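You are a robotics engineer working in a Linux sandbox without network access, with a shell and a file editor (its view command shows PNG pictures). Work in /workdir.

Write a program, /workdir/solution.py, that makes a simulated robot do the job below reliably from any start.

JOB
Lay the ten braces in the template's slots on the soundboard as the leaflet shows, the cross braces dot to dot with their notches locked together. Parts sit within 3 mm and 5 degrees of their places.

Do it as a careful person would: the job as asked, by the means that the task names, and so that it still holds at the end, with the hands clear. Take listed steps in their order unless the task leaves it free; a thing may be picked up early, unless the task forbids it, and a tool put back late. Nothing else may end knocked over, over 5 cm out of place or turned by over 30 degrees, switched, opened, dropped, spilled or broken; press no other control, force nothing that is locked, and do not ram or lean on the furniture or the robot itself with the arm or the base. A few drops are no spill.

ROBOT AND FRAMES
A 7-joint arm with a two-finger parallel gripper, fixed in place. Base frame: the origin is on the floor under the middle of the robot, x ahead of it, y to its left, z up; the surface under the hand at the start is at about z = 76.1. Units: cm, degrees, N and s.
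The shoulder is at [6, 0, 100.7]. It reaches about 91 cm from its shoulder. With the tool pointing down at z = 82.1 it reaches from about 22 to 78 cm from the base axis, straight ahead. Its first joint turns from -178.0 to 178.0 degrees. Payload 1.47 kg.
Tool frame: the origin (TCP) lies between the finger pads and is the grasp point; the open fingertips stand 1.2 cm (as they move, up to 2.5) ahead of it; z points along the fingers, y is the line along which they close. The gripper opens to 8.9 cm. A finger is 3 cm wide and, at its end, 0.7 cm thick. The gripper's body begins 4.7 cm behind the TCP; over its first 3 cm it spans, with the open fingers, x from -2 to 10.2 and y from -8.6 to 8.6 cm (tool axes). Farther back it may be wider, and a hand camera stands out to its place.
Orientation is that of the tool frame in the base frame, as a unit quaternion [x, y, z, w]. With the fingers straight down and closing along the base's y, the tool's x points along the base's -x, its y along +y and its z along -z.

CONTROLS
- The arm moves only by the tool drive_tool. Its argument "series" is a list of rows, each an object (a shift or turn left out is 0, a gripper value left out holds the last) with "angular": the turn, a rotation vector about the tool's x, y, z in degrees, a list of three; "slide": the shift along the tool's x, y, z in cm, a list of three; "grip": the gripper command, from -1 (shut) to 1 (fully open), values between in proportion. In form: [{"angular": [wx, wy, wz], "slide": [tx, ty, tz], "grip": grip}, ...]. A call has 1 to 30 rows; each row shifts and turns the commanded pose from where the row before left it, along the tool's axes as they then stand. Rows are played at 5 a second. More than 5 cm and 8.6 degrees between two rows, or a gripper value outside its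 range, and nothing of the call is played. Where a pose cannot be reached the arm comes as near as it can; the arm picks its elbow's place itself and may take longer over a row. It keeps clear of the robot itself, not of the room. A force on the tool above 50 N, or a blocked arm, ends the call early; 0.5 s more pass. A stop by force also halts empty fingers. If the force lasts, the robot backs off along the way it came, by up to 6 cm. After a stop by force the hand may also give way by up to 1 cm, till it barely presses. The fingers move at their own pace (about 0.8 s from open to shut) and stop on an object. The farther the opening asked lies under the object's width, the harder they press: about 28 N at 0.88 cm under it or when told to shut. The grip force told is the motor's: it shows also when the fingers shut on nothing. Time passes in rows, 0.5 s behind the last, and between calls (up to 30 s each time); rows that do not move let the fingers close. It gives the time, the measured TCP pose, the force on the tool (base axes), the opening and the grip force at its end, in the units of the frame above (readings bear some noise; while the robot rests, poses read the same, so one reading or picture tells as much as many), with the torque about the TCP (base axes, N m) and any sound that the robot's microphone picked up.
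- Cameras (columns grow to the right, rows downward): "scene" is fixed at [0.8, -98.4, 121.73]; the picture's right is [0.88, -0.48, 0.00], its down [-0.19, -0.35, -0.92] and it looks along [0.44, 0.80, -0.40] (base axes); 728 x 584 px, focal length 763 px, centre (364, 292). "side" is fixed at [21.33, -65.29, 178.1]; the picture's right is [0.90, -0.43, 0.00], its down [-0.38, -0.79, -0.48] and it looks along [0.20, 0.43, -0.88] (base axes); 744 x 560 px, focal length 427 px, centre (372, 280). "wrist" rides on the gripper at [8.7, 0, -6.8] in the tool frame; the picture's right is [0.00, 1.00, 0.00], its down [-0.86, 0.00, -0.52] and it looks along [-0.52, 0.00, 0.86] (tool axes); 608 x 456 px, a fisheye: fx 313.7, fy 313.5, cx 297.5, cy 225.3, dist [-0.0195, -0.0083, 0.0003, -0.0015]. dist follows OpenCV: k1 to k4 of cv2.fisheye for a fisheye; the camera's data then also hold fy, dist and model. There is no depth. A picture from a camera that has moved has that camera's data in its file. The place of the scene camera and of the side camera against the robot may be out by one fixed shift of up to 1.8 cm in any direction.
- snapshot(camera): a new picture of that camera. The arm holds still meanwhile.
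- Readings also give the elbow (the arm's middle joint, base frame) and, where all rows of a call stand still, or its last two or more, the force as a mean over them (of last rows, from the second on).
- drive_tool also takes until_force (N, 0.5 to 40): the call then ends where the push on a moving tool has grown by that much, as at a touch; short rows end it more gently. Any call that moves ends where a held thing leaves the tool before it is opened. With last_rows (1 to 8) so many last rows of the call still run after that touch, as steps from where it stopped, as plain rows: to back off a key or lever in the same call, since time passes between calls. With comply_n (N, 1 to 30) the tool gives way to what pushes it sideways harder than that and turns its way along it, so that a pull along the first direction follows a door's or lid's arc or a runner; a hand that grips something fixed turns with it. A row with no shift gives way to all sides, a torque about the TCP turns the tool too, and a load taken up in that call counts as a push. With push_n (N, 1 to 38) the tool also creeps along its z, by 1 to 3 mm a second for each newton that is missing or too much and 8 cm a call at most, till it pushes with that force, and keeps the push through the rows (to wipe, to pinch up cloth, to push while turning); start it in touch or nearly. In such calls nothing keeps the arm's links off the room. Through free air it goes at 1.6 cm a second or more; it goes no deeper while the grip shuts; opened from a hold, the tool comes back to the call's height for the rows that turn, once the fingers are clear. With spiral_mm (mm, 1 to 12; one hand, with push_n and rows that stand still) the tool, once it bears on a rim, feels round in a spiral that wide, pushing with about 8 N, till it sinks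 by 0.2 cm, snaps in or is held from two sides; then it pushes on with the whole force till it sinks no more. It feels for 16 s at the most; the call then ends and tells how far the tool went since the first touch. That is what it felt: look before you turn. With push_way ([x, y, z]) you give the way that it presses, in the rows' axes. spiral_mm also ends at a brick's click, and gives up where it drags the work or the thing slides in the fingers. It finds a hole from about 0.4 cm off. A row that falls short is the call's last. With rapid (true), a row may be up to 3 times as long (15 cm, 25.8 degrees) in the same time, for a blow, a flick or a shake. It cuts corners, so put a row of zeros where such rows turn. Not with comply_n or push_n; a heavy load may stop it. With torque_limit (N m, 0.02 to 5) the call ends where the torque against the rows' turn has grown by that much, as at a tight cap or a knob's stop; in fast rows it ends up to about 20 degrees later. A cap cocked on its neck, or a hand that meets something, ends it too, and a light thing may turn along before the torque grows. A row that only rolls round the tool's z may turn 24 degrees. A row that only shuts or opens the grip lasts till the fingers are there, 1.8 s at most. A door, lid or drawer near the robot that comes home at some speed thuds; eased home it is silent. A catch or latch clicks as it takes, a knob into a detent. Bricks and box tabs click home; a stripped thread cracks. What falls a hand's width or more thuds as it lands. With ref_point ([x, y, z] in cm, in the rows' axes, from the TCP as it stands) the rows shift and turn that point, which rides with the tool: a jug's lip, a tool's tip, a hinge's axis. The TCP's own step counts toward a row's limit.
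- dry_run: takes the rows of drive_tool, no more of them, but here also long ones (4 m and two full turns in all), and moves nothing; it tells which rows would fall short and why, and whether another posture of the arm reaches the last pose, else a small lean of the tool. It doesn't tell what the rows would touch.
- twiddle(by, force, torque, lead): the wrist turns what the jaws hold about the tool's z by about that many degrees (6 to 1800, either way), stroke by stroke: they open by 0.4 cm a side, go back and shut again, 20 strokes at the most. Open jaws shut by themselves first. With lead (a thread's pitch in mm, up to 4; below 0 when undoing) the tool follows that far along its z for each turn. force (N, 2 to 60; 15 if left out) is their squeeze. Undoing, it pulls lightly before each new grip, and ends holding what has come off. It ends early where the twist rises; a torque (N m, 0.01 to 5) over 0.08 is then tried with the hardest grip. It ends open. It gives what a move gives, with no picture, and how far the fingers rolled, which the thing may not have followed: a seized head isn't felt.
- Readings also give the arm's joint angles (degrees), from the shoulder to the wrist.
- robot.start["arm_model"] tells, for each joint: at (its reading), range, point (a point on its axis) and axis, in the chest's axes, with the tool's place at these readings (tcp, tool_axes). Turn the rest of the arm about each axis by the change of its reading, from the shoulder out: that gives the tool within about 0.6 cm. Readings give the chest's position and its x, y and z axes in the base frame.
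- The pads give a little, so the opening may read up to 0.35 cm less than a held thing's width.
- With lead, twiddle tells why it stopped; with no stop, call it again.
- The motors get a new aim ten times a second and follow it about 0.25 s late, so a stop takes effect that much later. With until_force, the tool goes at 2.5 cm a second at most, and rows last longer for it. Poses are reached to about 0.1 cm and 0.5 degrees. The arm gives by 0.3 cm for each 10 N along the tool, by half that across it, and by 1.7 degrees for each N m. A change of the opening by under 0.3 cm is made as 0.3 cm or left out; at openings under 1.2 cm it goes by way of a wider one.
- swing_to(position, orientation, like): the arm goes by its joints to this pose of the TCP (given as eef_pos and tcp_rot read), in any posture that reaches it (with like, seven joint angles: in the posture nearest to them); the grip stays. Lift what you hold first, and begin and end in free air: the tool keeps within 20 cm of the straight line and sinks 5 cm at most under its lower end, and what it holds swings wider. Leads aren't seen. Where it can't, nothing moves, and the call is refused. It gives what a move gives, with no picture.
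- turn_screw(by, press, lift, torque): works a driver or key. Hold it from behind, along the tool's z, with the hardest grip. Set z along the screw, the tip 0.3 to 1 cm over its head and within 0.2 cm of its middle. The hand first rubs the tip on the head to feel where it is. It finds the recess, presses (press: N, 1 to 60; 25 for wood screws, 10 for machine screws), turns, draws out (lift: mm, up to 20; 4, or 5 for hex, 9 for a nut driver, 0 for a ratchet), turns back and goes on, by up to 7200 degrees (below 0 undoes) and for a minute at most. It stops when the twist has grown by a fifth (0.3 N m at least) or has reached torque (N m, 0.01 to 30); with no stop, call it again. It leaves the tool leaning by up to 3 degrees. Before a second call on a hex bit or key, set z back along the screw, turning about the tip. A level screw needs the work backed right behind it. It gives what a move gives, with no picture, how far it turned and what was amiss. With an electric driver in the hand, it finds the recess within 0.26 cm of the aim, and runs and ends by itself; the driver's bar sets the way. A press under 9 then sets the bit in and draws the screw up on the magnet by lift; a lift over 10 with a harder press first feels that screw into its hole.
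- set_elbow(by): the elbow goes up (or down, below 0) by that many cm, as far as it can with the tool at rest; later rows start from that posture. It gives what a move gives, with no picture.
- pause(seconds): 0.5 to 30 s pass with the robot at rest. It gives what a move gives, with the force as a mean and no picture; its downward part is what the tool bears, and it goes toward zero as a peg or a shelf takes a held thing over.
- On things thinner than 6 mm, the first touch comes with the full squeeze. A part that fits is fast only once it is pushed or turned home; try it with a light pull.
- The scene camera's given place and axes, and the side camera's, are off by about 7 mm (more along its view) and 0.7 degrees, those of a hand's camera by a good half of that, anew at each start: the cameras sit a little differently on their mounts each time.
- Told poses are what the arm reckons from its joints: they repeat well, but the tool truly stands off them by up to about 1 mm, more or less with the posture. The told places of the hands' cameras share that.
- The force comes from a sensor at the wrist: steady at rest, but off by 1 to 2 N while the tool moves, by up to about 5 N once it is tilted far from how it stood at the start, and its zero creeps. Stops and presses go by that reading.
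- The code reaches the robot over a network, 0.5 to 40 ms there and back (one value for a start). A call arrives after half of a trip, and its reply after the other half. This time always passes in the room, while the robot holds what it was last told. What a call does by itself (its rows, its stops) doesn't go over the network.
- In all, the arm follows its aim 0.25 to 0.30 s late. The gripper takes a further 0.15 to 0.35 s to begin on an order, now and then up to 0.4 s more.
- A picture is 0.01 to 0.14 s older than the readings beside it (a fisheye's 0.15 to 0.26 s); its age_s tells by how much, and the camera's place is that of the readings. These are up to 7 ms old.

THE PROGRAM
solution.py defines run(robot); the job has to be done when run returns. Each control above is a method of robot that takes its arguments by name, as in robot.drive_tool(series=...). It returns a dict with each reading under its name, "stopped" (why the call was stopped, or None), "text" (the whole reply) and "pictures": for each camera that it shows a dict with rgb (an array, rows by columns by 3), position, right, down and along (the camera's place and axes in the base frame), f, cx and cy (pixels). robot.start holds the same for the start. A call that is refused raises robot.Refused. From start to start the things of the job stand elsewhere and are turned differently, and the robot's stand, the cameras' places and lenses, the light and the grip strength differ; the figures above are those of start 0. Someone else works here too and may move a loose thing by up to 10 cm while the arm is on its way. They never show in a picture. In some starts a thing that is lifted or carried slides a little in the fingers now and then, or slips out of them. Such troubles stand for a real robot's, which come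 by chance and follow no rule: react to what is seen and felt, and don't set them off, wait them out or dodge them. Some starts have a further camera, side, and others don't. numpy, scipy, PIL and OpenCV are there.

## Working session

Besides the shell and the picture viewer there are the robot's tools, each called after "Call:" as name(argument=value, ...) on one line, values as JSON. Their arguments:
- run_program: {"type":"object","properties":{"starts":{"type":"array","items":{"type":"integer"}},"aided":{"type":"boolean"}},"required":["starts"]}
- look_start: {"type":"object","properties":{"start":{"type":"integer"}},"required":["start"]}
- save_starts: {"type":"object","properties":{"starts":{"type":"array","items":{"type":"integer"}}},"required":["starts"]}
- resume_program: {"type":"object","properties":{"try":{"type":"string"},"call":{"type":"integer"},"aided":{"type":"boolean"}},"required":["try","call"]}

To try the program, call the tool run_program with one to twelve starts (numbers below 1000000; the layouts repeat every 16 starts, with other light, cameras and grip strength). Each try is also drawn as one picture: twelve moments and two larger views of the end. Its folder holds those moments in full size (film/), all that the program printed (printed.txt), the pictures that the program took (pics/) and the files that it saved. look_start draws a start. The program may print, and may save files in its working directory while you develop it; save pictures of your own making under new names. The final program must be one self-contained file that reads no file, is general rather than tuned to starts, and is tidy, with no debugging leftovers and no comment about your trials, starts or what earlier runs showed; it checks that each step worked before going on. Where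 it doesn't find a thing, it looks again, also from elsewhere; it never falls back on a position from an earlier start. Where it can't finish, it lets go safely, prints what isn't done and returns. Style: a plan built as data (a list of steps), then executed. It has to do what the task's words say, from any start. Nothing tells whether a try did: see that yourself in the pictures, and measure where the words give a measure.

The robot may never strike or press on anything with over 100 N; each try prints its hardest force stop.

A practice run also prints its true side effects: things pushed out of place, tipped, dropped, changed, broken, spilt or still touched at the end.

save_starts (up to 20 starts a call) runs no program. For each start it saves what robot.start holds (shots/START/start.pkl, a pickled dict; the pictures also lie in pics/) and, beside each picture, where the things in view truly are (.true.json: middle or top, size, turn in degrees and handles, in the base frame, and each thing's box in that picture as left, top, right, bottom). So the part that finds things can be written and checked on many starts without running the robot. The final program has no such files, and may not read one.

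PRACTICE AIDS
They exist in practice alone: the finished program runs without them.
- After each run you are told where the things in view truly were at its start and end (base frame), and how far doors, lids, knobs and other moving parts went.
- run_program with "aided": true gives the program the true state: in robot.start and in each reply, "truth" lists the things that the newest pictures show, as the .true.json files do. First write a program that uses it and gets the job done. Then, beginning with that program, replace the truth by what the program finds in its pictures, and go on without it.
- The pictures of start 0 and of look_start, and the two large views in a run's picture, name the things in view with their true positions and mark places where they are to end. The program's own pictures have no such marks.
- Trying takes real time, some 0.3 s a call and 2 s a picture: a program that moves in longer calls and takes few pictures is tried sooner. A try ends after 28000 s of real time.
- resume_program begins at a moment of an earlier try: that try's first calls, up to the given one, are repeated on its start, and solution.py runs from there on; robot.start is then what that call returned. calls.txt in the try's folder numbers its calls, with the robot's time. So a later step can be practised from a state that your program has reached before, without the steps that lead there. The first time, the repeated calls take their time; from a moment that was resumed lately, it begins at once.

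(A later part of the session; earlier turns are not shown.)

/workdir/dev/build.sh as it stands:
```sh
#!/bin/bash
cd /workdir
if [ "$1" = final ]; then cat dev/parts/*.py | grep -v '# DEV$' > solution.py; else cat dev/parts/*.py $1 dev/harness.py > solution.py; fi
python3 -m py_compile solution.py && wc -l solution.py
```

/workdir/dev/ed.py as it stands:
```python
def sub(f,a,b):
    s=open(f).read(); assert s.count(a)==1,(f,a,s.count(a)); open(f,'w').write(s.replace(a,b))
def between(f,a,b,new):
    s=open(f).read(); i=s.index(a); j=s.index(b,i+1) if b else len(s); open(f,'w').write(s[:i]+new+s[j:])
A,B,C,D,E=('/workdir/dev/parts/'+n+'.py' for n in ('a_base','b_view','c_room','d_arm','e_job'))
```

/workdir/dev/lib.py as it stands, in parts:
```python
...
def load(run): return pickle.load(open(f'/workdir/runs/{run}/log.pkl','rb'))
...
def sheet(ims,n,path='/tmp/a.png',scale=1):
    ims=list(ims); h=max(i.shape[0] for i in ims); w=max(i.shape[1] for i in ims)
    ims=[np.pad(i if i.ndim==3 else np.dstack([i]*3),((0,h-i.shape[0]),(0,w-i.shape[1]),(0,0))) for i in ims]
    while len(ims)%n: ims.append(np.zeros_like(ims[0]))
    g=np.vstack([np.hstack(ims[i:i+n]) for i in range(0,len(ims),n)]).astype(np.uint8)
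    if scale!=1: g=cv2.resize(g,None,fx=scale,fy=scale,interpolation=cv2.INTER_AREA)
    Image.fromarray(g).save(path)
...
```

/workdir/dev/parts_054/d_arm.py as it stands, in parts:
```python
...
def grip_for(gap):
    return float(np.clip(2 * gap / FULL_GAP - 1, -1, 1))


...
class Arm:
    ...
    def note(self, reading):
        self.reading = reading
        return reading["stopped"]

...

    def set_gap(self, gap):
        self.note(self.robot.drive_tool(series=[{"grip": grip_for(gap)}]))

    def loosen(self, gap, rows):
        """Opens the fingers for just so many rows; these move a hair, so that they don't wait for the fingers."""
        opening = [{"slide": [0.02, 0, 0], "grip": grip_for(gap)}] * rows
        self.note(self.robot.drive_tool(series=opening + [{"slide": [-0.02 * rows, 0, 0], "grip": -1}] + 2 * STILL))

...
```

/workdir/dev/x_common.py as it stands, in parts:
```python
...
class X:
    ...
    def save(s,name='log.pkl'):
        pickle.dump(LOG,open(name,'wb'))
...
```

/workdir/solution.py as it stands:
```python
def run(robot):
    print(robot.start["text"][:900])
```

Call:
resume_program(try="055_start108", call=328, aided=true)

```text
start 108: the program ran to its end; ended at 505 s after 0 calls; force stops 1, the hardest at 50 N; side effects: br neck is still touched; picture: runs/058_start108/film.png
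truly, at the start (base frame, cm): red-dotted cross brace middle [45.6, 47.3, 74.8], turned -166.0 degrees; blue-dotted cross brace middle [48.2, 28.0, 74.8], turned 4.0 degrees; long tone bar middle [54.0, 23.4, 74.7], turned -2.0 degrees; short tone bar middle [63.7, -43.7, 74.7], turned 6.0 degrees; wide transverse brace middle [48.6, -33.6, 74.8], turned -7.0 degrees; narrow transverse brace middle [58.8, -56.1, 74.7], turned -90.0 degrees; finger brace middle [41.9, -43.6, 74.7], turned -164.0 degrees; finger brace middle [29.9, -13.2, 74.7], turned 115.0 degrees; finger brace middle [36.1, -51.7, 74.7], turned -178.0 degrees; finger brace middle [53.1, -43.0, 74.7], turned -77.0 degrees
truly, at the end (base frame, cm): red-dotted cross brace middle [44.2, -4.2, 76.9], turned -45.0 degrees; blue-dotted cross brace middle [48.8, -4.2, 76.9], turned -135.0 degrees; long tone bar middle [47.1, 8.1, 76.8], turned 21.0 degrees; short tone bar middle [42.9, 11.8, 76.8], turned 24.0 degrees; wide transverse brace middle [46.4, -20.2, 76.9], turned 0.0 degrees; narrow transverse brace middle [46.6, -22.1, 79.6], turned 180.0 degrees; finger brace middle [35.5, 0.0, 76.8], turned -165.0 degrees; finger brace middle [57.6, 0.0, 76.8], turned 165.0 degrees; finger brace middle [54.6, -3.0, 76.8], turned 165.0 degrees; finger brace middle [38.5, -3.0, 76.8], turned 15.0 degrees; leaflet middle [83.5, -5.4, 87.3], turned -71.0 degrees
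time_s: 505.1
eef_pos: [47.92, -22.18, 82.25]
tcp_rot: [0.998, 0.0, -0.055, -0.001]
ft_force: [-0.1, -0.1, -0.2]
mean force: [-0.52, 0.1, -0.11]
wrist_torque: [0.02, -0.03, 0.0]
finger_gap: 0.91
finger_force: 21.8
joint angles: [-11.9, 16.9, -15.5, 120.7, 2.2, 48.6, -28.6]
elbow: [18.81, -4.09, 127.29]
joints allow a turn about the tool's z of: [240.0, -150.0]
chest position: [-0.01, 0.01, 100.7]
chest axes: [[1.0, 0.0, 0.0], [0.0, 1.0, 0.0], [0.0, 0.0, 1.0]]
stops so far: 1, the hardest at 50 N
```

Call:
resume_program(try="055_start108", call=168, aided=true)

```text
start 108: the program ran to its end; ended at 276 s after 0 calls; force stops 1, the hardest at 50 N; side effects: none; picture: runs/059_start108/film.png
truly, at the start (base frame, cm): red-dotted cross brace middle [45.6, 47.3, 74.8], turned -166.0 degrees; blue-dotted cross brace middle [48.2, 28.0, 74.8], turned 4.0 degrees; long tone bar middle [54.0, 23.4, 74.7], turned -2.0 degrees; short tone bar middle [63.7, -43.7, 74.7], turned 6.0 degrees; wide transverse brace middle [48.6, -33.6, 74.8], turned -7.0 degrees; narrow transverse brace middle [58.8, -56.1, 74.7], turned -90.0 degrees; finger brace middle [41.9, -43.6, 74.7], turned -164.0 degrees; finger brace middle [29.9, -13.2, 74.7], turned 115.0 degrees; finger brace middle [36.1, -51.7, 74.7], turned -178.0 degrees; finger brace middle [53.1, -43.0, 74.7], turned -77.0 degrees
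truly, at the end (base frame, cm): red-dotted cross brace middle [44.2, -4.2, 76.9], turned -45.0 degrees; blue-dotted cross brace middle [48.8, -4.2, 76.9], turned -135.0 degrees; long tone bar middle [47.1, 8.1, 76.8], turned 21.0 degrees; short tone bar middle [42.9, 11.8, 76.8], turned 24.0 degrees; wide transverse brace middle [48.6, -33.6, 74.8], turned -7.0 degrees; narrow transverse brace middle [58.8, -56.1, 74.7], turned -90.0 degrees; finger brace middle [41.9, -43.6, 74.7], turned -164.0 degrees; finger brace middle [29.8, -13.3, 74.7], turned 116.0 degrees; finger brace middle [36.1, -51.7, 74.7], turned -178.0 degrees; finger brace middle [53.1, -43.0, 74.7], turned -77.0 degrees
time_s: 275.8
eef_pos: [35.52, 20.96, 76.53]
tcp_rot: [0.992, 0.126, 0.0, -0.002]
ft_force: [-0.3, 0.3, 0.9]
mean force: [-0.27, 0.09, 0.97]
wrist_torque: [0.03, -0.02, 0.01]
finger_gap: 1.33
finger_force: 0.0
joint angles: [14.9, 5.2, 19.7, 151.4, -3.9, 23.7, 23.5]
elbow: [12.81, 3.71, 129.39]
joints allow a turn about the tool's z of: [150.0, -240.0]
chest position: [-0.01, 0.01, 100.7]
chest axes: [[1.0, 0.0, 0.0], [0.0, 1.0, 0.0], [0.0, 0.0, 1.0]]
stops so far: 1, the hardest at 50 N
```

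```bash
cd /workdir; cat > dev/sheet.py <<'EOF'
import glob,sys
from PIL import Image, ImageDraw
d='/workdir/runs/'+sys.argv[1]
fs=sorted(glob.glob(d+'/pics/*wrist.png'))
calls=[l.split() for l in open(d+'/calls.txt')]
snaps=[int(c[0]) for c in calls if c[3].startswith('snap')]
m=dict(zip(snaps,fs[-len(snaps):]))
sel=[int(a) for a in sys.argv[2:]]
n=(len(sel)+2)//3
W=Image.new('RGB',(608*3,456*n))
for i,c in enumerate(sel):
    im=Image.open(m[c]).convert('RGB'); ImageDraw.Draw(im).text((5,5),str(c),fill='yellow'); W.paste(im,(608*(i%3),456*(i//3)))
W.resize((1500,375*n)).save('/tmp/sheet.png')
EOF
python3 dev/sheet.py 055_start108 148 151 154 159 162 187
```

```text
(no output)
```

View /tmp/sheet.png

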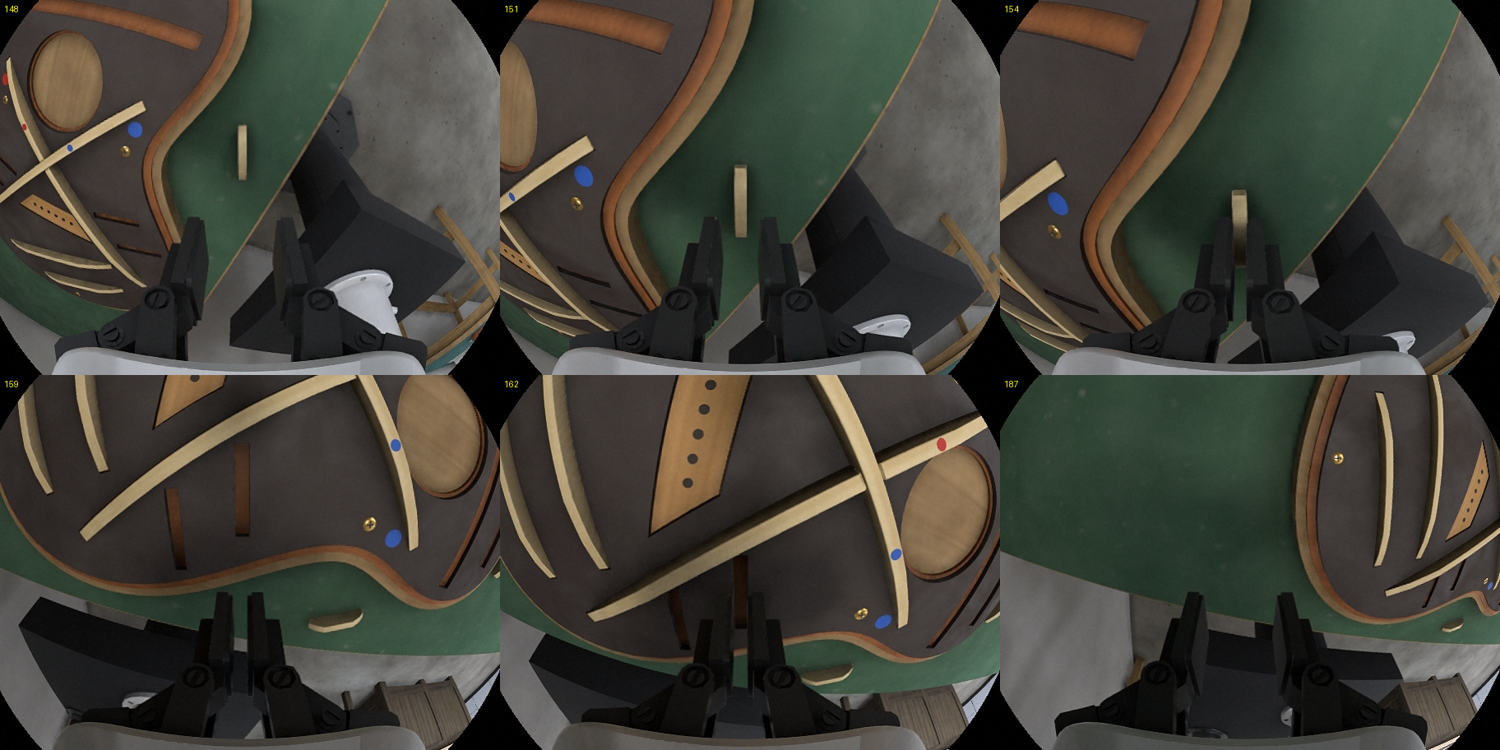

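Call:
resume_program(try="055_start108", call=153, aided=true)

```text
start 108: the program ran to its end; ended at 248 s after 0 calls; force stops 1, the hardest at 50 N; side effects: br finger1 is still touched; picture: runs/060_start108/film.png
truly, at the start (base frame, cm): red-dotted cross brace middle [45.6, 47.3, 74.8], turned -166.0 degrees; blue-dotted cross brace middle [48.2, 28.0, 74.8], turned 4.0 degrees; long tone bar middle [54.0, 23.4, 74.7], turned -2.0 degrees; short tone bar middle [63.7, -43.7, 74.7], turned 6.0 degrees; wide transverse brace middle [48.6, -33.6, 74.8], turned -7.0 degrees; narrow transverse brace middle [58.8, -56.1, 74.7], turned -90.0 degrees; finger brace middle [41.9, -43.6, 74.7], turned -164.0 degrees; finger brace middle [29.9, -13.2, 74.7], turned 115.0 degrees; finger brace middle [36.1, -51.7, 74.7], turned -178.0 degrees; finger brace middle [53.1, -43.0, 74.7], turned -77.0 degrees
truly, at the end (base frame, cm): red-dotted cross brace middle [44.2, -4.2, 76.9], turned -45.0 degrees; blue-dotted cross brace middle [48.8, -4.2, 76.9], turned -135.0 degrees; long tone bar middle [47.1, 8.1, 76.8], turned 21.0 degrees; short tone bar middle [42.9, 11.8, 76.8], turned 24.0 degrees; wide transverse brace middle [48.6, -33.6, 74.8], turned -7.0 degrees; narrow transverse brace middle [58.8, -56.1, 74.7], turned -90.0 degrees; finger brace middle [41.9, -43.6, 74.7], turned -164.0 degrees; finger brace middle [29.8, -13.3, 74.7], turned 116.0 degrees; finger brace middle [36.1, -51.7, 74.7], turned -178.0 degrees; finger brace middle [53.1, -43.0, 74.7], turned -77.0 degrees
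time_s: 248.2
eef_pos: [29.76, -13.28, 77.25]
tcp_rot: [0.845, -0.535, -0.001, -0.002]
ft_force: [0.2, -0.4, 1.2]
mean force: [-0.62, -0.14, 1.26]
wrist_torque: [0.06, 0.01, 0.0]
finger_gap: 0.68
finger_force: 21.5
joint angles: [-28.9, -11.9, -0.4, 168.9, 0.3, 23.0, 35.2]
elbow: [5.21, 0.41, 130.49]
joints allow a turn about the tool's z of: [150.0, -260.0]
chest position: [-0.01, 0.01, 100.7]
chest axes: [[1.0, 0.0, 0.0], [0.0, 1.0, 0.0], [0.0, 0.0, 1.0]]
stops so far: 1, the hardest at 50 N
stopped in row 1: the force on the tool passed its limit at 50 N (the readings are from after the stop); the commanded pose is now the measured one
```

```bash
cd /workdir; cat > /tmp/e3.py <<'EOF'
exec(open('/workdir/dev/ed.py').read())
sub(D, '''    def set_gap(self, gap):
        self.note(self.robot.drive_tool(series=[{"grip": grip_for(gap)}]))
''', '''    def set_gap(self, gap):
        """Moves the fingers; a stop by force halts them on their way, so then they are told once more."""
        for _ in range(2):
            if not self.note(self.robot.drive_tool(series=[{"grip": grip_for(gap)}])):
                return
            self.aim = self.pose
''')
EOF
python3 /tmp/e3.py; grep -n "set_gap" dev/parts/*.py; python3 - <<'EOF'
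import json,pickle
t=json.load(open('/workdir/shots/0/pics/000_scene.true.json'))
print(json.dumps(t)[:1500])
b=pickle.load(open('/workdir/dev/boards.pkl','rb'))
print(type(b), list(b)[:3] if hasattr(b,'__iter__') else '')
EOF
grep -h "STOPPED.*row 1: the held" runs/04[2-9]*/trace.txt runs/05*/trace.txt | wc -l
```

```text
dev/parts/d_arm.py:148:    def set_gap(self, gap):
dev/parts/d_arm.py:162:            self.set_gap(FULL_GAP)
dev/parts/e_job.py:394:        self.arm.set_gap(0)
dev/parts/e_job.py:428:            self.arm.set_gap(0)
dev/parts/e_job.py:446:        self.arm.set_gap(max(1.35, self.arm.gap + play))
dev/parts/e_job.py:474:        self.arm.set_gap(grasp.gap + 1.5)
dev/parts/e_job.py:489:        self.arm.set_gap(grasp.gap)
dev/parts/e_job.py:531:        self.arm.set_gap(grasp.gap)
dev/parts/e_job.py:554:            self.arm.set_gap(grasp.gap)
dev/parts/e_job.py:606:        self.arm.set_gap(kind.height + 0.5)
{"time_s": 0.0, "things": [{"name": "red-dotted cross brace", "centre": [46.1, 29.1, 74.8], "size": [29.5, 0.8, 1.6], "yaw": -7.0, "tilt": 0, "foot_top_z": [74.0, 75.6], "box": [164, 225, 323, 248]}, {"name": "blue-dotted cross brace", "centre": [37.8, 22.1, 74.8], "size": [29.5, 0.8, 1.6], "yaw": 10.0, "tilt": 0, "foot_top_z": [74.0, 75.6], "box": [133, 237, 288, 279]}, {"name": "long tone bar", "centre": [45.5, 45.5, 74.7], "size": [19.1, 0.7, 1.4], "yaw": 54.0, "tilt": 0, "foot_top_z": [74.0, 75.4], "box": [197, 198, 228, 230]}, {"name": "short tone bar", "centre": [57.5, -46.6, 74.7], "size": [14.4, 0.7, 1.4], "yaw": -170.0, "tilt": 0, "foot_top_z": [74.0, 75.4], "box": [542, 401, 626, 451]}, {"name": "wide transverse brace", "centre": [35.1, -35.6, 74.8], "size": [20.4, 1.2, 1.7], "yaw": -7.0, "tilt": 0, "foot_top_z": [74.0, 75.7], "box": [273, 403,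 448, 453]}, {"name": "narrow transverse brace", "centre": [70.9, -33.5, 74.7], "size": [14.4, 0.9, 1.5], "yaw": 26.0, "tilt": 0, "foot_top_z": [74.0, 75.5], "box": [567, 328, 612, 374]}, {"name": "finger brace", "centre": [40.3, -56.9, 74.7], "size": [4.8, 0.7, 1.4], "yaw": 50.0, "tilt": 0, "foot_top_z": [74.0, 75.3], "box": [522, 511, 531, 552]}, {"name": "finger brace", "centre": [25.9, -41.3, 74.7], "size": [4.8, 0.7, 1.4], "yaw": 145.0, "tilt": 0, "foot_top_z": [74.0, 75.3], "box": [285, 471, 334, 488]}, {"name": "finger brace", "centre": [39.9, -50.9, 74.7], "size": [4.8, 0.7, 1.4], "yaw": 95.0, "tilt": 0, "foot_top_z": 
<class 'list'> [array([[ 4.43560275e-03, -9.99990163e-01,  0.00000000e+00,
         4.15170417e+01],
       [ 9.99990163e-01,  4.43560275e-03,  0.00000000e+00,
        -5.76999854e+00],
       [ 0.00000000e+00,  0.00000000e+00,  1.00000000e+00,
         7.70232493e+01],
       [ 0.00000000e+00,  0.00000000e+00,  0.00000000e+00,
         1.00000000e+00]]), array([[-0.71559701, -0.69851337,  0.        , 37.27513759],
       [ 0.69851337, -0.71559701,  0.        , 35.95872438],
       [ 0.        ,  0.        ,  1.        , 76.55853765],
       [ 0.        ,  0.        ,  0.        ,  1.        ]]), array([[ 5.16349002e-04, -9.99999867e-01,  0.00000000e+00,
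         4.12464944e+01],
       [ 9.99999867e-01,  5.16349002e-04,  0.00000000e+00,
        -1.12299054e+01],
       [ 0.00000000e+00,  0.00000000e+00,  1.00000000e+00,
         7.70285938e+01],
       [ 0.00000000e+00,  0.00000000e+00,  0.00000000e+00,
         1.00000000e+00]])]
67
```

```bash
cd /workdir; cat > dev/measure.py <<'EOF'
"""true end places (x y z turn for red, blue, long, short, wide, narrow, 4 fingers) against the template's slots"""
import sys, numpy as np
from scipy.optimize import linear_sum_assignment
S=np.array([(1.942,2.299,-135),(1.942,-2.299,135),(14.263,-.6,-69.1),(18.016,3.603,-66.68),(-14.074,0,90),(-18.274,0,90),(3.147,8.034,-75),(6.194,11.072,-75),(3.147,-8.034,75),(6.194,-11.072,75)])
Z=[76.9,76.9,76.8,76.8,76.9,76.8]+[76.8]*4
for line in sys.stdin:
    name,*v=line.split(); P=np.array(v,float).reshape(10,4)
    turn=45*round((P[0,3]+135)/45); c,s=np.cos(np.radians(turn)),np.sin(np.radians(turn))
    W=S[:,:2]@np.array([[c,s],[-s,c]]); o=np.median(P[:6,:2]-W[:6],0)
    i,j=linear_sum_assignment(np.linalg.norm(P[6:,None,:2]-o-W[None,6:],axis=2)); k=np.r_[0:6,6+j]
    o=np.mean(P[:,:2]-W[k],0)
    d=np.linalg.norm(P[:,:2]-o-W[k],axis=1); m=np.r_[360,360,[180]*8]
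    a=np.abs((P[:,3]-turn-S[k,2]+m/2)%m-m/2)
    print(name,'board',o.round(2),turn,'worst shift %.1f mm, turn %.1f deg, height %.1f mm'%(10*d.max(),a.max(),10*np.abs(P[:,2]-Z).max()))
EOF
python3 dev/measure.py <<'EOF'
100 41.3 28.3 76.9 0 44.6 31.6 76.9 -90 34.6 39.0 76.8 -114 29.0 38.6 76.8 -112 54.2 18.6 76.9 45 57.2 15.6 76.8 45 36.4 25.1 76.8 -120 47.8 36.5 76.8 -150 32.1 25.1 76.8 -120 47.8 40.8 76.8 30
101 39.2 -9.2 76.9 -45 43.8 -9.2 76.9 -135 42.1 3.1 76.8 21 37.8 6.9 76.8 23 41.4 -25.2 76.9 0 41.4 -29.4 76.8 180 30.4 -5.0 76.8 -165 49.6 -8.1 76.8 -15 52.7 -5.0 76.8 165 33.6 -8.0 76.8 -165
102 37.7 38.8 76.9 0 41.0 42.1 76.9 -90 31.0 49.6 76.8 -114 25.5 49.3 76.8 -112 50.7 29.2 76.9 45 53.6 26.2 76.8 45 32.9 35.7 76.8 -120 28.6 35.7 76.8 -120 44.3 51.3 76.8 30 44.2 47.0 76.8 -150
103 39.2 5.7 76.9 -45 43.8 5.7 76.9 -135 42.0 18.1 76.8 -159 37.9 21.8 76.8 -157 41.5 -10.2 76.9 180 41.4 -14.4 76.8 0 49.5 6.9 76.8 -15 52.6 10.1 76.8 165 33.5 7.0 76.8 15 30.5 10.1 76.8 15
104 39.2 -9.2 76.9 -45 43.8 -9.2 76.9 -135 42.1 3.1 76.8 -159 37.8 6.9 76.8 23 41.5 -25.2 76.9 0 41.5 -29.4 76.8 0 33.5 -8.0 76.8 -165 30.4 -5.0 76.8 15 49.6 -8.0 76.8 -15 52.7 -5.0 76.8 -15
105 34.2 35.3 76.9 0 37.4 38.6 76.9 -90 27.6 46.1 76.8 -114 22.0 45.9 76.8 68 47.1 25.7 76.9 45 50.1 22.7 76.8 45 40.8 43.5 76.8 30 29.4 32.2 76.8 -120 25.1 32.2 76.8 60 40.8 47.9 76.8 30
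106 44.1 -9.2 76.9 -45 48.7 -9.3 76.9 -135 47.0 3.1 76.8 21 42.8 6.8 76.8 23 46.4 -25.2 76.9 180 46.4 -29.4 76.8 -180 57.6 -4.9 76.8 165 35.4 -4.9 76.8 15 38.5 -8.1 76.8 15 54.6 -8.1 76.8 -15
107 34.2 35.3 76.9 0 37.5 38.5 76.9 -90 27.6 46.1 76.8 66 21.9 45.7 76.8 -112 47.1 25.7 76.9 45 50.1 22.6 76.8 45 40.7 47.9 76.8 -150 25.1 32.1 76.8 60 40.7 43.6 76.8 -150 29.3 32.2 76.8 60
108 44.2 -4.2 76.9 -45 48.8 -4.2 76.9 -135 47.1 8.1 76.8 21 42.9 11.8 76.8 24 46.4 -20.2 76.9 0 46.5 -24.5 76.8 0 35.5 0.0 76.8 -165 57.6 0.1 76.8 165 54.6 -3.0 76.8 165 38.5 -3.0 76.8 15
109 37.7 31.9 76.9 0 41.0 35.2 76.9 -90 31.1 42.6 76.8 -114 25.4 42.3 76.8 -112 50.7 22.2 76.9 -135 53.6 19.2 76.8 -135 44.2 44.3 76.8 30 28.6 28.7 76.8 -120 32.9 28.7 76.8 -120 44.2 40.0 76.8 -150
110 44.2 5.8 76.9 -45 48.8 5.8 76.9 -135 47.1 18.1 76.8 21 42.8 21.8 76.8 23 46.5 -10.2 76.9 0 46.4 -14.5 76.8 0 35.5 10.1 76.8 -165 54.6 7.0 76.8 165 38.5 7.0 76.8 15 57.7 10.0 76.8 165
111 39.2 -4.2 76.9 -45 43.8 -4.3 76.9 -135 42.0 8.1 76.8 21 37.8 11.8 76.8 23 41.5 -20.2 76.9 0 41.5 -24.4 76.8 0 52.6 0.0 76.8 -15 49.5 -3.0 76.8 165 30.3 0.0 76.8 15 33.5 -3.0 76.8 15
EOF
dev/build.sh final; awk 'length > 120' solution.py; diff /tmp/final_055.py solution.py
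```

```text
100 board [44.3  28.54] 135 worst shift 1.3 mm, turn 0.3 deg, height 0.0 mm
101 board [ 41.5  -11.16] 90 worst shift 1.3 mm, turn 0.3 deg, height 0.0 mm
102 board [40.75 39.11] 135 worst shift 1.0 mm, turn 0.3 deg, height 0.0 mm
103 board [41.49  3.83] 90 worst shift 1.1 mm, turn 0.3 deg, height 0.0 mm
104 board [ 41.51 -11.15] 90 worst shift 1.3 mm, turn 0.3 deg, height 0.0 mm
105 board [37.25 35.63] 135 worst shift 1.1 mm, turn 0.3 deg, height 0.0 mm
106 board [ 46.45 -11.17] 90 worst shift 1.4 mm, turn 0.3 deg, height 0.0 mm
107 board [37.22 35.59] 135 worst shift 1.0 mm, turn 0.3 deg, height 0.0 mm
108 board [46.51 -6.16] 90 worst shift 1.2 mm, turn 0.7 deg, height 0.0 mm
109 board [40.74 32.13] 135 worst shift 0.7 mm, turn 0.3 deg, height 0.0 mm
110 board [46.51  3.84] 90 worst shift 1.3 mm, turn 0.3 deg, height 0.0 mm
111 board [41.47 -6.17] 90 worst shift 1.0 mm, turn 0.3 deg, height 0.0 mm
1847 solution.py
967c967,971
<         self.note(self.robot.drive_tool(series=[{"grip": grip_for(gap)}]))
---
>         """Moves the fingers; a stop by force halts them on their way, so then they are told once more."""
>         for _ in range(2):
>             if not self.note(self.robot.drive_tool(series=[{"grip": grip_for(gap)}])):
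>                 return
>             self.aim = self.pose
```

Call:
run_program(starts=[112,113,114,115,116,117,118,119,120,121,122,123])

```text
start 112: the program ran to its end; ended at 457 s after 299 calls; force stops 0; side effects: none; picture: runs/061_start112/film.png
truly, at the start (base frame, cm): red-dotted cross brace middle [46.1, 29.1, 74.8], turned -7.0 degrees; blue-dotted cross brace middle [37.8, 22.1, 74.8], turned 10.0 degrees; long tone bar middle [45.5, 45.5, 74.7], turned 54.0 degrees; short tone bar middle [57.5, -46.6, 74.7], turned -170.0 degrees; wide transverse brace middle [35.1, -35.6, 74.8], turned -7.0 degrees; narrow transverse brace middle [70.9, -33.5, 74.7], turned 26.0 degrees; finger brace middle [40.3, -56.9, 74.7], turned 50.0 degrees; finger brace middle [25.9, -41.3, 74.7], turned 145.0 degrees; finger brace middle [39.9, -50.9, 74.7], turned 95.0 degrees; finger brace middle [30.3, -30.3, 74.7], turned -36.0 degrees; leaflet middle [75.8, 1.8, 87.3], turned -77.0 degrees
truly, at the end (base frame, cm): red-dotted cross brace middle [39.2, -4.2, 76.9], turned -45.0 degrees; blue-dotted cross brace middle [43.8, -4.2, 76.9], turned -135.0 degrees; long tone bar middle [42.1, 8.1, 76.8], turned 21.0 degrees; short tone bar middle [37.9, 11.8, 76.8], turned -157.0 degrees; wide transverse brace middle [41.5, -20.2, 76.9], turned 0.0 degrees; narrow transverse brace middle [41.5, -24.4, 76.8], turned 0.0 degrees; finger brace middle [52.7, 0.0, 76.8], turned 165.0 degrees; finger brace middle [30.4, 0.0, 76.8], turned 15.0 degrees; finger brace middle [49.6, -3.0, 76.8], turned 165.0 degrees; finger brace middle [33.5, -3.0, 76.8], turned 15.0 degrees; leaflet middle [75.8, 1.8, 87.3], turned -77.0 degrees
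All ten braces sit in their slots.

start 113: the program ran to its end; ended at 417 s after 283 calls; force stops 0; side effects: none; picture: runs/061_start113/film.png
truly, at the start (base frame, cm): red-dotted cross brace middle [12.0, 51.3, 74.8], turned 40.0 degrees; blue-dotted cross brace middle [17.6, 64.5, 74.8], turned 48.0 degrees; long tone bar middle [6.1, 71.6, 74.7], turned -51.0 degrees; short tone bar middle [74.6, 0.1, 74.7], turned -159.0 degrees; wide transverse brace middle [67.6, 23.9, 74.8], turned 54.0 degrees; narrow transverse brace middle [53.2, 0.0, 74.7], turned -13.0 degrees; finger brace middle [78.7, 22.2, 74.7], turned 8.0 degrees; finger brace middle [28.8, 21.5, 74.7], turned 31.0 degrees; finger brace middle [50.8, 10.7, 74.7], turned -155.0 degrees; finger brace middle [34.0, 14.6, 74.7], turned -51.0 degrees
truly, at the end (base frame, cm): red-dotted cross brace middle [34.2, 35.3, 76.9], turned 0.0 degrees; blue-dotted cross brace middle [37.5, 38.5, 76.9], turned -90.0 degrees; long tone bar middle [27.5, 46.0, 76.8], turned 66.0 degrees; short tone bar middle [22.0, 45.8, 76.8], turned -112.0 degrees; wide transverse brace middle [47.1, 25.7, 76.9], turned 45.0 degrees; narrow transverse brace middle [50.1, 22.7, 76.8], turned 45.0 degrees; finger brace middle [40.7, 47.8, 76.8], turned 30.0 degrees; finger brace middle [29.3, 32.2, 76.8], turned 60.0 degrees; finger brace middle [40.7, 43.5, 76.8], turned -150.0 degrees; finger brace middle [25.0, 32.1, 76.8], turned 60.0 degrees; leaflet middle [60.1, 61.1, 87.3], turned -30.0 degrees
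All ten braces sit in their slots.

start 114: the program ran to its end; ended at 470 s after 307 calls; force stops 0; side effects: none; picture: runs/061_start114/film.png
truly, at the start (base frame, cm): red-dotted cross brace middle [50.6, 24.1, 74.8], turned -171.0 degrees; blue-dotted cross brace middle [52.1, 17.7, 74.8], turned -175.0 degrees; long tone bar middle [52.2, 38.8, 74.7], turned 135.0 degrees; short tone bar middle [34.0, -53.6, 74.7], turned 50.0 degrees; wide transverse brace middle [60.4, -40.0, 74.8], turned 157.0 degrees; narrow transverse brace middle [30.4, -41.5, 74.7], turned 154.0 degrees; finger brace middle [46.9, -37.1, 74.7], turned 56.0 degrees; finger brace middle [44.9, -46.4, 74.7], turned -56.0 degrees; finger brace middle [46.4, -62.6, 74.7], turned 165.0 degrees; finger brace middle [52.5, -55.2, 74.7], turned -3.0 degrees
truly, at the end (base frame, cm): red-dotted cross brace middle [39.2, -9.2, 76.9], turned -45.0 degrees; blue-dotted cross brace middle [43.8, -9.2, 76.9], turned -135.0 degrees; long tone bar middle [42.0, 3.1, 76.8], turned -159.0 degrees; short tone bar middle [37.9, 6.8, 76.8], turned -157.0 degrees; wide transverse brace middle [41.5, -25.2, 76.9], turned 180.0 degrees; narrow transverse brace middle [41.4, -29.4, 76.8], turned 180.0 degrees; finger brace middle [33.5, -8.1, 76.8], turned -165.0 degrees; finger brace middle [30.4, -5.0, 76.8], turned -165.0 degrees; finger brace middle [52.6, -5.0, 76.8], turned 165.0 degrees; finger brace middle [49.6, -8.0, 76.8], turned -15.0 degrees; leaflet middle [75.3, -8.7, 87.3], turned -90.0 degrees
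All ten braces sit in their slots.

start 115: the program ran to its end; ended at 535 s after 356 calls; force stops 0; side effects: none; picture: runs/061_start115/film.png
truly, at the start (base frame, cm): red-dotted cross brace middle [49.1, 32.2, 74.8], turned -1.0 degrees; blue-dotted cross brace middle [53.4, 39.3, 74.8], turned 6.0 degrees; long tone bar middle [64.5, 52.6, 74.7], turned 96.0 degrees; short tone bar middle [44.4, -29.8, 74.7], turned -164.0 degrees; wide transverse brace middle [66.7, -29.5, 74.8], turned -147.0 degrees; narrow transverse brace middle [48.6, -39.9, 74.7], turned -7.0 degrees; finger brace middle [29.8, -3.0, 74.7], turned -31.0 degrees; finger brace middle [32.4, -21.3, 74.7], turned 107.0 degrees; finger brace middle [68.3, -42.4, 74.7], turned 124.0 degrees; finger brace middle [30.3, -43.4, 74.7], turned 87.0 degrees
truly, at the end (base frame, cm): red-dotted cross brace middle [44.2, 5.8, 76.9], turned -45.0 degrees; blue-dotted cross brace middle [48.8, 5.7, 76.9], turned -135.0 degrees; long tone bar middle [47.1, 18.1, 76.8], turned -159.0 degrees; short tone bar middle [43.0, 21.9, 76.8], turned -157.0 degrees; wide transverse brace middle [46.5, -10.2, 76.9], turned -180.0 degrees; narrow transverse brace middle [46.5, -14.4, 76.8], turned 0.0 degrees; finger brace middle [38.5, 7.0, 76.8], turned 15.0 degrees; finger brace middle [35.5, 10.0, 76.8], turned -165.0 degrees; finger brace middle [57.6, 10.0, 76.8], turned 165.0 degrees; finger brace middle [54.6, 7.0, 76.8], turned 165.0 degrees; leaflet middle [80.3, 1.4, 87.3], turned -79.0 degrees
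The finger brace: it slipped out of the fingers.
All ten braces sit in their slots.

start 116: the program ran to its end; ended at 420 s after 291 calls; force stops 0; side effects: none; picture: runs/061_start116/film.png
truly, at the start (base frame, cm): red-dotted cross brace middle [24.0, 50.3, 74.8], turned 45.0 degrees; blue-dotted cross brace middle [19.1, 51.8, 74.8], turned 45.0 degrees; long tone bar middle [19.3, 70.9, 74.7], turned -79.0 degrees; short tone bar middle [83.2, 13.4, 74.7], turned -153.0 degrees; wide transverse brace middle [65.4, 10.8, 74.8], turned 40.0 degrees; narrow transverse brace middle [59.8, -3.3, 74.7], turned -51.0 degrees; finger brace middle [36.0, 14.5, 74.7], turned -80.0 degrees; finger brace middle [56.9, -7.6, 74.7], turned 159.0 degrees; finger brace middle [41.6, 6.6, 74.7], turned 153.0 degrees; finger brace middle [82.6, 3.6, 74.7], turned -55.0 degrees
truly, at the end (base frame, cm): red-dotted cross brace middle [41.3, 28.3, 76.9], turned 0.0 degrees; blue-dotted cross brace middle [44.5, 31.5, 76.9], turned -90.0 degrees; long tone bar middle [34.7, 39.0, 76.8], turned -114.0 degrees; short tone bar middle [29.0, 38.6, 76.8], turned -112.0 degrees; wide transverse brace middle [54.2, 18.6, 76.9], turned 45.0 degrees; narrow transverse brace middle [57.2, 15.6, 76.8], turned 45.0 degrees; finger brace middle [36.4, 25.1, 76.8], turned -120.0 degrees; finger brace middle [47.8, 36.5, 76.8], turned -150.0 degrees; finger brace middle [32.1, 25.2, 76.8], turned -120.0 degrees; finger brace middle [47.8, 40.8, 76.8], turned 30.0 degrees; leaflet middle [66.9, 45.2, 87.3], turned -48.0 degrees
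All ten braces sit in their slots.

start 117: the program ran to its end; ended at 480 s after 299 calls; force stops 0; side effects: none; picture: runs/061_start117/film.png
truly, at the start (base frame, cm): red-dotted cross brace middle [42.1, 18.2, 74.8], turned -172.0 degrees; blue-dotted cross brace middle [41.0, 24.1, 74.8], turned -3.0 degrees; long tone bar middle [54.3, 35.0, 74.7], turned -36.0 degrees; short tone bar middle [56.1, -57.4, 74.7], turned -120.0 degrees; wide transverse brace middle [49.5, -37.8, 74.8], turned 2.0 degrees; narrow transverse brace middle [66.9, -49.8, 74.7], turned 103.0 degrees; finger brace middle [37.6, -44.4, 74.7], turned -84.0 degrees; finger brace middle [28.2, -45.8, 74.7], turned -88.0 degrees; finger brace middle [41.4, -47.1, 74.7], turned 72.0 degrees; finger brace middle [25.2, -38.8, 74.7], turned 77.0 degrees; leaflet middle [76.8, -18.8, 87.3], turned -84.0 degrees
truly, at the end (base frame, cm): red-dotted cross brace middle [39.2, -9.3, 76.9], turned -45.0 degrees; blue-dotted cross brace middle [43.8, -9.3, 76.9], turned -135.0 degrees; long tone bar middle [42.0, 3.1, 76.8], turned 21.0 degrees; short tone bar middle [38.0, 6.9, 76.8], turned 23.0 degrees; wide transverse brace middle [41.5, -25.2, 76.9], turned 0.0 degrees; narrow transverse brace middle [41.5, -29.4, 76.8], turned 180.0 degrees; finger brace middle [30.4, -5.0, 76.8], turned -164.0 degrees; finger brace middle [52.6, -5.0, 76.8], turned -15.0 degrees; finger brace middle [49.6, -8.0, 76.8], turned 165.0 degrees; finger brace middle [33.5, -8.0, 76.8], turned -165.0 degrees; leaflet middle [76.8, -18.8, 87.3], turned -84.0 degrees
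All ten braces sit in their slots.

start 118: the program ran to its end; ended at 435 s after 302 calls; force stops 0; side effects: none; picture: runs/061_start118/film.png
truly, at the start (base frame, cm): red-dotted cross brace middle [21.6, 62.7, 74.8], turned 40.0 degrees; blue-dotted cross brace middle [16.6, 67.0, 74.8], turned -133.0 degrees; long tone bar middle [4.9, 73.1, 74.7], turned -72.0 degrees; short tone bar middle [76.1, -2.0, 74.7], turned -159.0 degrees; wide transverse brace middle [78.0, 32.3, 74.8], turned -128.0 degrees; narrow transverse brace middle [69.9, 14.5, 74.7], turned 41.0 degrees; finger brace middle [31.0, 24.3, 74.7], turned -72.0 degrees; finger brace middle [56.5, 16.4, 74.7], turned -153.0 degrees; finger brace middle [53.3, 2.8, 74.7], turned -59.0 degrees; finger brace middle [67.0, 29.5, 74.7], turned -123.0 degrees
truly, at the end (base frame, cm): red-dotted cross brace middle [37.8, 38.9, 76.9], turned 0.0 degrees; blue-dotted cross brace middle [41.0, 42.2, 76.9], turned -90.0 degrees; long tone bar middle [31.1, 49.6, 76.8], turned -114.0 degrees; short tone bar middle [25.5, 49.3, 76.8], turned -111.0 degrees; wide transverse brace middle [50.7, 29.2, 76.9], turned 45.0 degrees; narrow transverse brace middle [53.6, 26.2, 76.8], turned 45.0 degrees; finger brace middle [32.9, 35.8, 76.8], turned -120.0 degrees; finger brace middle [28.6, 35.7, 76.8], turned -120.0 degrees; finger brace middle [44.3, 51.4, 76.8], turned 30.0 degrees; finger brace middle [44.3, 47.1, 76.8], turned -150.0 degrees; leaflet middle [68.5, 62.6, 87.3], turned -41.0 degrees
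All ten braces sit in their slots.

start 119: the program ran to its end; ended at 444 s after 299 calls; force stops 0; side effects: none; picture: runs/061_start119/film.png
truly, at the start (base frame, cm): red-dotted cross brace middle [40.5, 35.0, 74.8], turned 0.0 degrees; blue-dotted cross brace middle [42.6, 31.8, 74.8], turned 178.0 degrees; long tone bar middle [40.9, 44.4, 74.7], turned 170.0 degrees; short tone bar middle [64.0, -36.8, 74.7], turned -128.0 degrees; wide transverse brace middle [37.9, -46.3, 74.8], turned -172.0 degrees; narrow transverse brace middle [38.1, -25.8, 74.7], turned -4.0 degrees; finger brace middle [29.1, -31.9, 74.7], turned -78.0 degrees; finger brace middle [50.2, -28.8, 74.7], turned -132.0 degrees; finger brace middle [47.1, -21.8, 74.7], turned 9.0 degrees; finger brace middle [26.8, -23.8, 74.7], turned 31.0 degrees; leaflet middle [71.1, 16.0, 87.3], turned -86.0 degrees
truly, at the end (base frame, cm): red-dotted cross brace middle [39.2, 5.8, 76.9], turned -45.0 degrees; blue-dotted cross brace middle [43.8, 5.7, 76.9], turned -135.0 degrees; long tone bar middle [42.1, 18.1, 76.8], turned -159.0 degrees; short tone bar middle [38.0, 21.9, 76.8], turned -157.0 degrees; wide transverse brace middle [41.5, -10.2, 76.9], turned 180.0 degrees; narrow transverse brace middle [41.5, -14.4, 76.8], turned 0.0 degrees; finger brace middle [49.6, 7.0, 76.8], turned -15.0 degrees; finger brace middle [52.7, 10.0, 76.8], turned 165.0 degrees; finger brace middle [33.6, 7.0, 76.8], turned 15.0 degrees; finger brace middle [30.4, 10.0, 76.8], turned 15.0 degrees; leaflet middle [71.1, 16.0, 87.3], turned -86.0 degrees
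All ten braces sit in their slots.

start 120: the program ran to its end; ended at 419 s after 288 calls; force stops 0; side effects: none; picture: runs/061_start120/film.png
truly, at the start (base frame, cm): red-dotted cross brace middle [48.6, 17.3, 74.8], turned -2.0 degrees; blue-dotted cross brace middle [36.8, 25.2, 74.8], turned 7.0 degrees; long tone bar middle [50.6, 33.1, 74.7], turned 157.0 degrees; short tone bar middle [36.4, -59.5, 74.7], turned -45.0 degrees; wide transverse brace middle [58.4, -47.1, 74.8], turned 0.0 degrees; narrow transverse brace middle [51.2, -39.8, 74.7], turned -1.0 degrees; finger brace middle [24.2, -33.2, 74.7], turned 105.0 degrees; finger brace middle [30.1, -35.0, 74.7], turned 168.0 degrees; finger brace middle [38.9, -39.7, 74.7], turned -127.0 degrees; finger brace middle [33.8, -44.2, 74.7], turned -9.0 degrees
truly, at the end (base frame, cm): red-dotted cross brace middle [39.2, -9.2, 76.9], turned -45.0 degrees; blue-dotted cross brace middle [43.8, -9.2, 76.9], turned -135.0 degrees; long tone bar middle [42.0, 3.1, 76.8], turned -159.0 degrees; short tone bar middle [37.8, 6.8, 76.8], turned 23.0 degrees; wide transverse brace middle [41.4, -25.2, 76.9], turned 0.0 degrees; narrow transverse brace middle [41.5, -29.4, 76.8], turned 0.0 degrees; finger brace middle [33.5, -8.0, 76.8], turned -165.0 degrees; finger brace middle [30.4, -5.0, 76.8], turned 15.0 degrees; finger brace middle [49.6, -8.0, 76.8], turned -15.0 degrees; finger brace middle [52.6, -5.0, 76.8], turned -15.0 degrees; leaflet middle [73.5, -9.6, 87.3], turned -75.0 degrees
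All ten braces sit in their slots.

start 121: the program ran to its end; ended at 453 s after 304 calls; force stops 0; side effects: none; picture: runs/061_start121/film.png
truly, at the start (base frame, cm): red-dotted cross brace middle [14.8, 59.3, 74.8], turned -134.0 degrees; blue-dotted cross brace middle [15.8, 68.1, 74.8], turned 40.0 degrees; long tone bar middle [4.7, 71.4, 74.7], turned -127.0 degrees; short tone bar middle [62.7, 2.1, 74.7], turned 41.0 degrees; wide transverse brace middle [62.0, 8.2, 74.8], turned 46.0 degrees; narrow transverse brace middle [71.1, 38.2, 74.7], turned 53.0 degrees; finger brace middle [61.3, 18.3, 74.7], turned -23.0 degrees; finger brace middle [32.9, 15.1, 74.7], turned 139.0 degrees; finger brace middle [53.7, 13.5, 74.7], turned 41.0 degrees; finger brace middle [72.8, 3.9, 74.7], turned 35.0 degrees; leaflet middle [56.1, 65.5, 87.3], turned -37.0 degrees
truly, at the end (base frame, cm): red-dotted cross brace middle [34.3, 35.3, 76.9], turned 0.0 degrees; blue-dotted cross brace middle [37.5, 38.6, 76.9], turned -90.0 degrees; long tone bar middle [27.6, 46.1, 76.8], turned -114.0 degrees; short tone bar middle [21.9, 45.8, 76.8], turned 68.0 degrees; wide transverse brace middle [47.2, 25.7, 76.9], turned 45.0 degrees; narrow transverse brace middle [50.1, 22.7, 76.8], turned 45.0 degrees; finger brace middle [40.8, 43.6, 76.8], turned 30.0 degrees; finger brace middle [29.3, 32.2, 76.8], turned -120.0 degrees; finger brace middle [25.1, 32.2, 76.8], turned 60.0 degrees; finger brace middle [40.8, 47.9, 76.8], turned 30.0 degrees; leaflet middle [56.1, 65.5, 87.3], turned -37.0 degrees
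All ten braces sit in their slots.

start 122: the program ran to its end; ended at 454 s after 287 calls; force stops 0; side effects: none; picture: runs/061_start122/film.png
truly, at the start (base frame, cm): red-dotted cross brace middle [46.4, 16.8, 74.8], turned 7.0 degrees; blue-dotted cross brace middle [47.0, 24.1, 74.8], turned -6.0 degrees; long tone bar middle [67.7, 34.6, 74.7], turned 112.0 degrees; short tone bar middle [32.3, -43.0, 74.7], turned -63.0 degrees; wide transverse brace middle [63.0, -17.6, 74.8], turned 81.0 degrees; narrow transverse brace middle [42.6, -49.0, 74.7], turned 53.0 degrees; finger brace middle [47.9, -63.5, 74.7], turned 137.0 degrees; finger brace middle [60.3, -39.6, 74.7], turned 21.0 degrees; finger brace middle [30.1, -31.6, 74.7], turned -35.0 degrees; finger brace middle [64.9, -49.8, 74.7], turned -66.0 degrees
truly, at the end (base frame, cm): red-dotted cross brace middle [44.2, -9.3, 76.9], turned -45.0 degrees; blue-dotted cross brace middle [48.8, -9.3, 76.9], turned -135.0 degrees; long tone bar middle [47.0, 3.1, 76.8], turned 21.0 degrees; short tone bar middle [42.9, 6.8, 76.8], turned 23.0 degrees; wide transverse brace middle [46.5, -25.2, 76.9], turned 180.0 degrees; narrow transverse brace middle [46.5, -29.5, 76.8], turned 180.0 degrees; finger brace middle [57.7, -5.0, 76.8], turned 164.0 degrees; finger brace middle [35.4, -4.9, 76.8], turned 15.0 degrees; finger brace middle [38.5, -8.0, 76.8], turned 15.0 degrees; finger brace middle [54.5, -8.0, 76.8], turned -15.0 degrees; leaflet middle [79.7, -15.0, 87.3], turned -94.0 degrees
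All ten braces sit in their slots.

start 123: the program ran to its end; ended at 399 s after 279 calls; force stops 0; side effects: none; picture: runs/061_start123/film.png
truly, at the start (base frame, cm): red-dotted cross brace middle [10.0, 64.5, 74.8], turned 63.0 degrees; blue-dotted cross brace middle [-0.5, 72.2, 74.8], turned 23.0 degrees; long tone bar middle [18.1, 59.9, 74.7], turned 46.0 degrees; short tone bar middle [55.8, 40.5, 74.7], turned 151.0 degrees; wide transverse brace middle [73.7, 30.7, 74.8], turned -116.0 degrees; narrow transverse brace middle [79.4, 5.5, 74.7], turned 38.0 degrees; finger brace middle [54.8, -4.2, 74.7], turned -95.0 degrees; finger brace middle [58.6, 18.1, 74.7], turned 77.0 degrees; finger brace middle [64.9, -3.7, 74.7], turned 118.0 degrees; finger brace middle [52.5, 11.4, 74.7], turned -9.0 degrees
truly, at the end (base frame, cm): red-dotted cross brace middle [34.2, 35.3, 76.9], turned 0.0 degrees; blue-dotted cross brace middle [37.5, 38.6, 76.9], turned -90.0 degrees; long tone bar middle [27.5, 46.1, 76.8], turned 66.0 degrees; short tone bar middle [21.9, 45.7, 76.8], turned -112.0 degrees; wide transverse brace middle [47.1, 25.6, 76.9], turned 45.0 degrees; narrow transverse brace middle [50.1, 22.6, 76.8], turned 45.0 degrees; finger brace middle [40.7, 43.6, 76.8], turned -150.0 degrees; finger brace middle [25.0, 32.1, 76.8], turned 60.0 degrees; finger brace middle [40.8, 47.8, 76.8], turned -150.0 degrees; finger brace middle [29.4, 32.2, 76.8], turned 60.0 degrees; leaflet middle [59.9, 62.7, 87.3], turned -58.0 degrees
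All ten braces sit in their slots.
```

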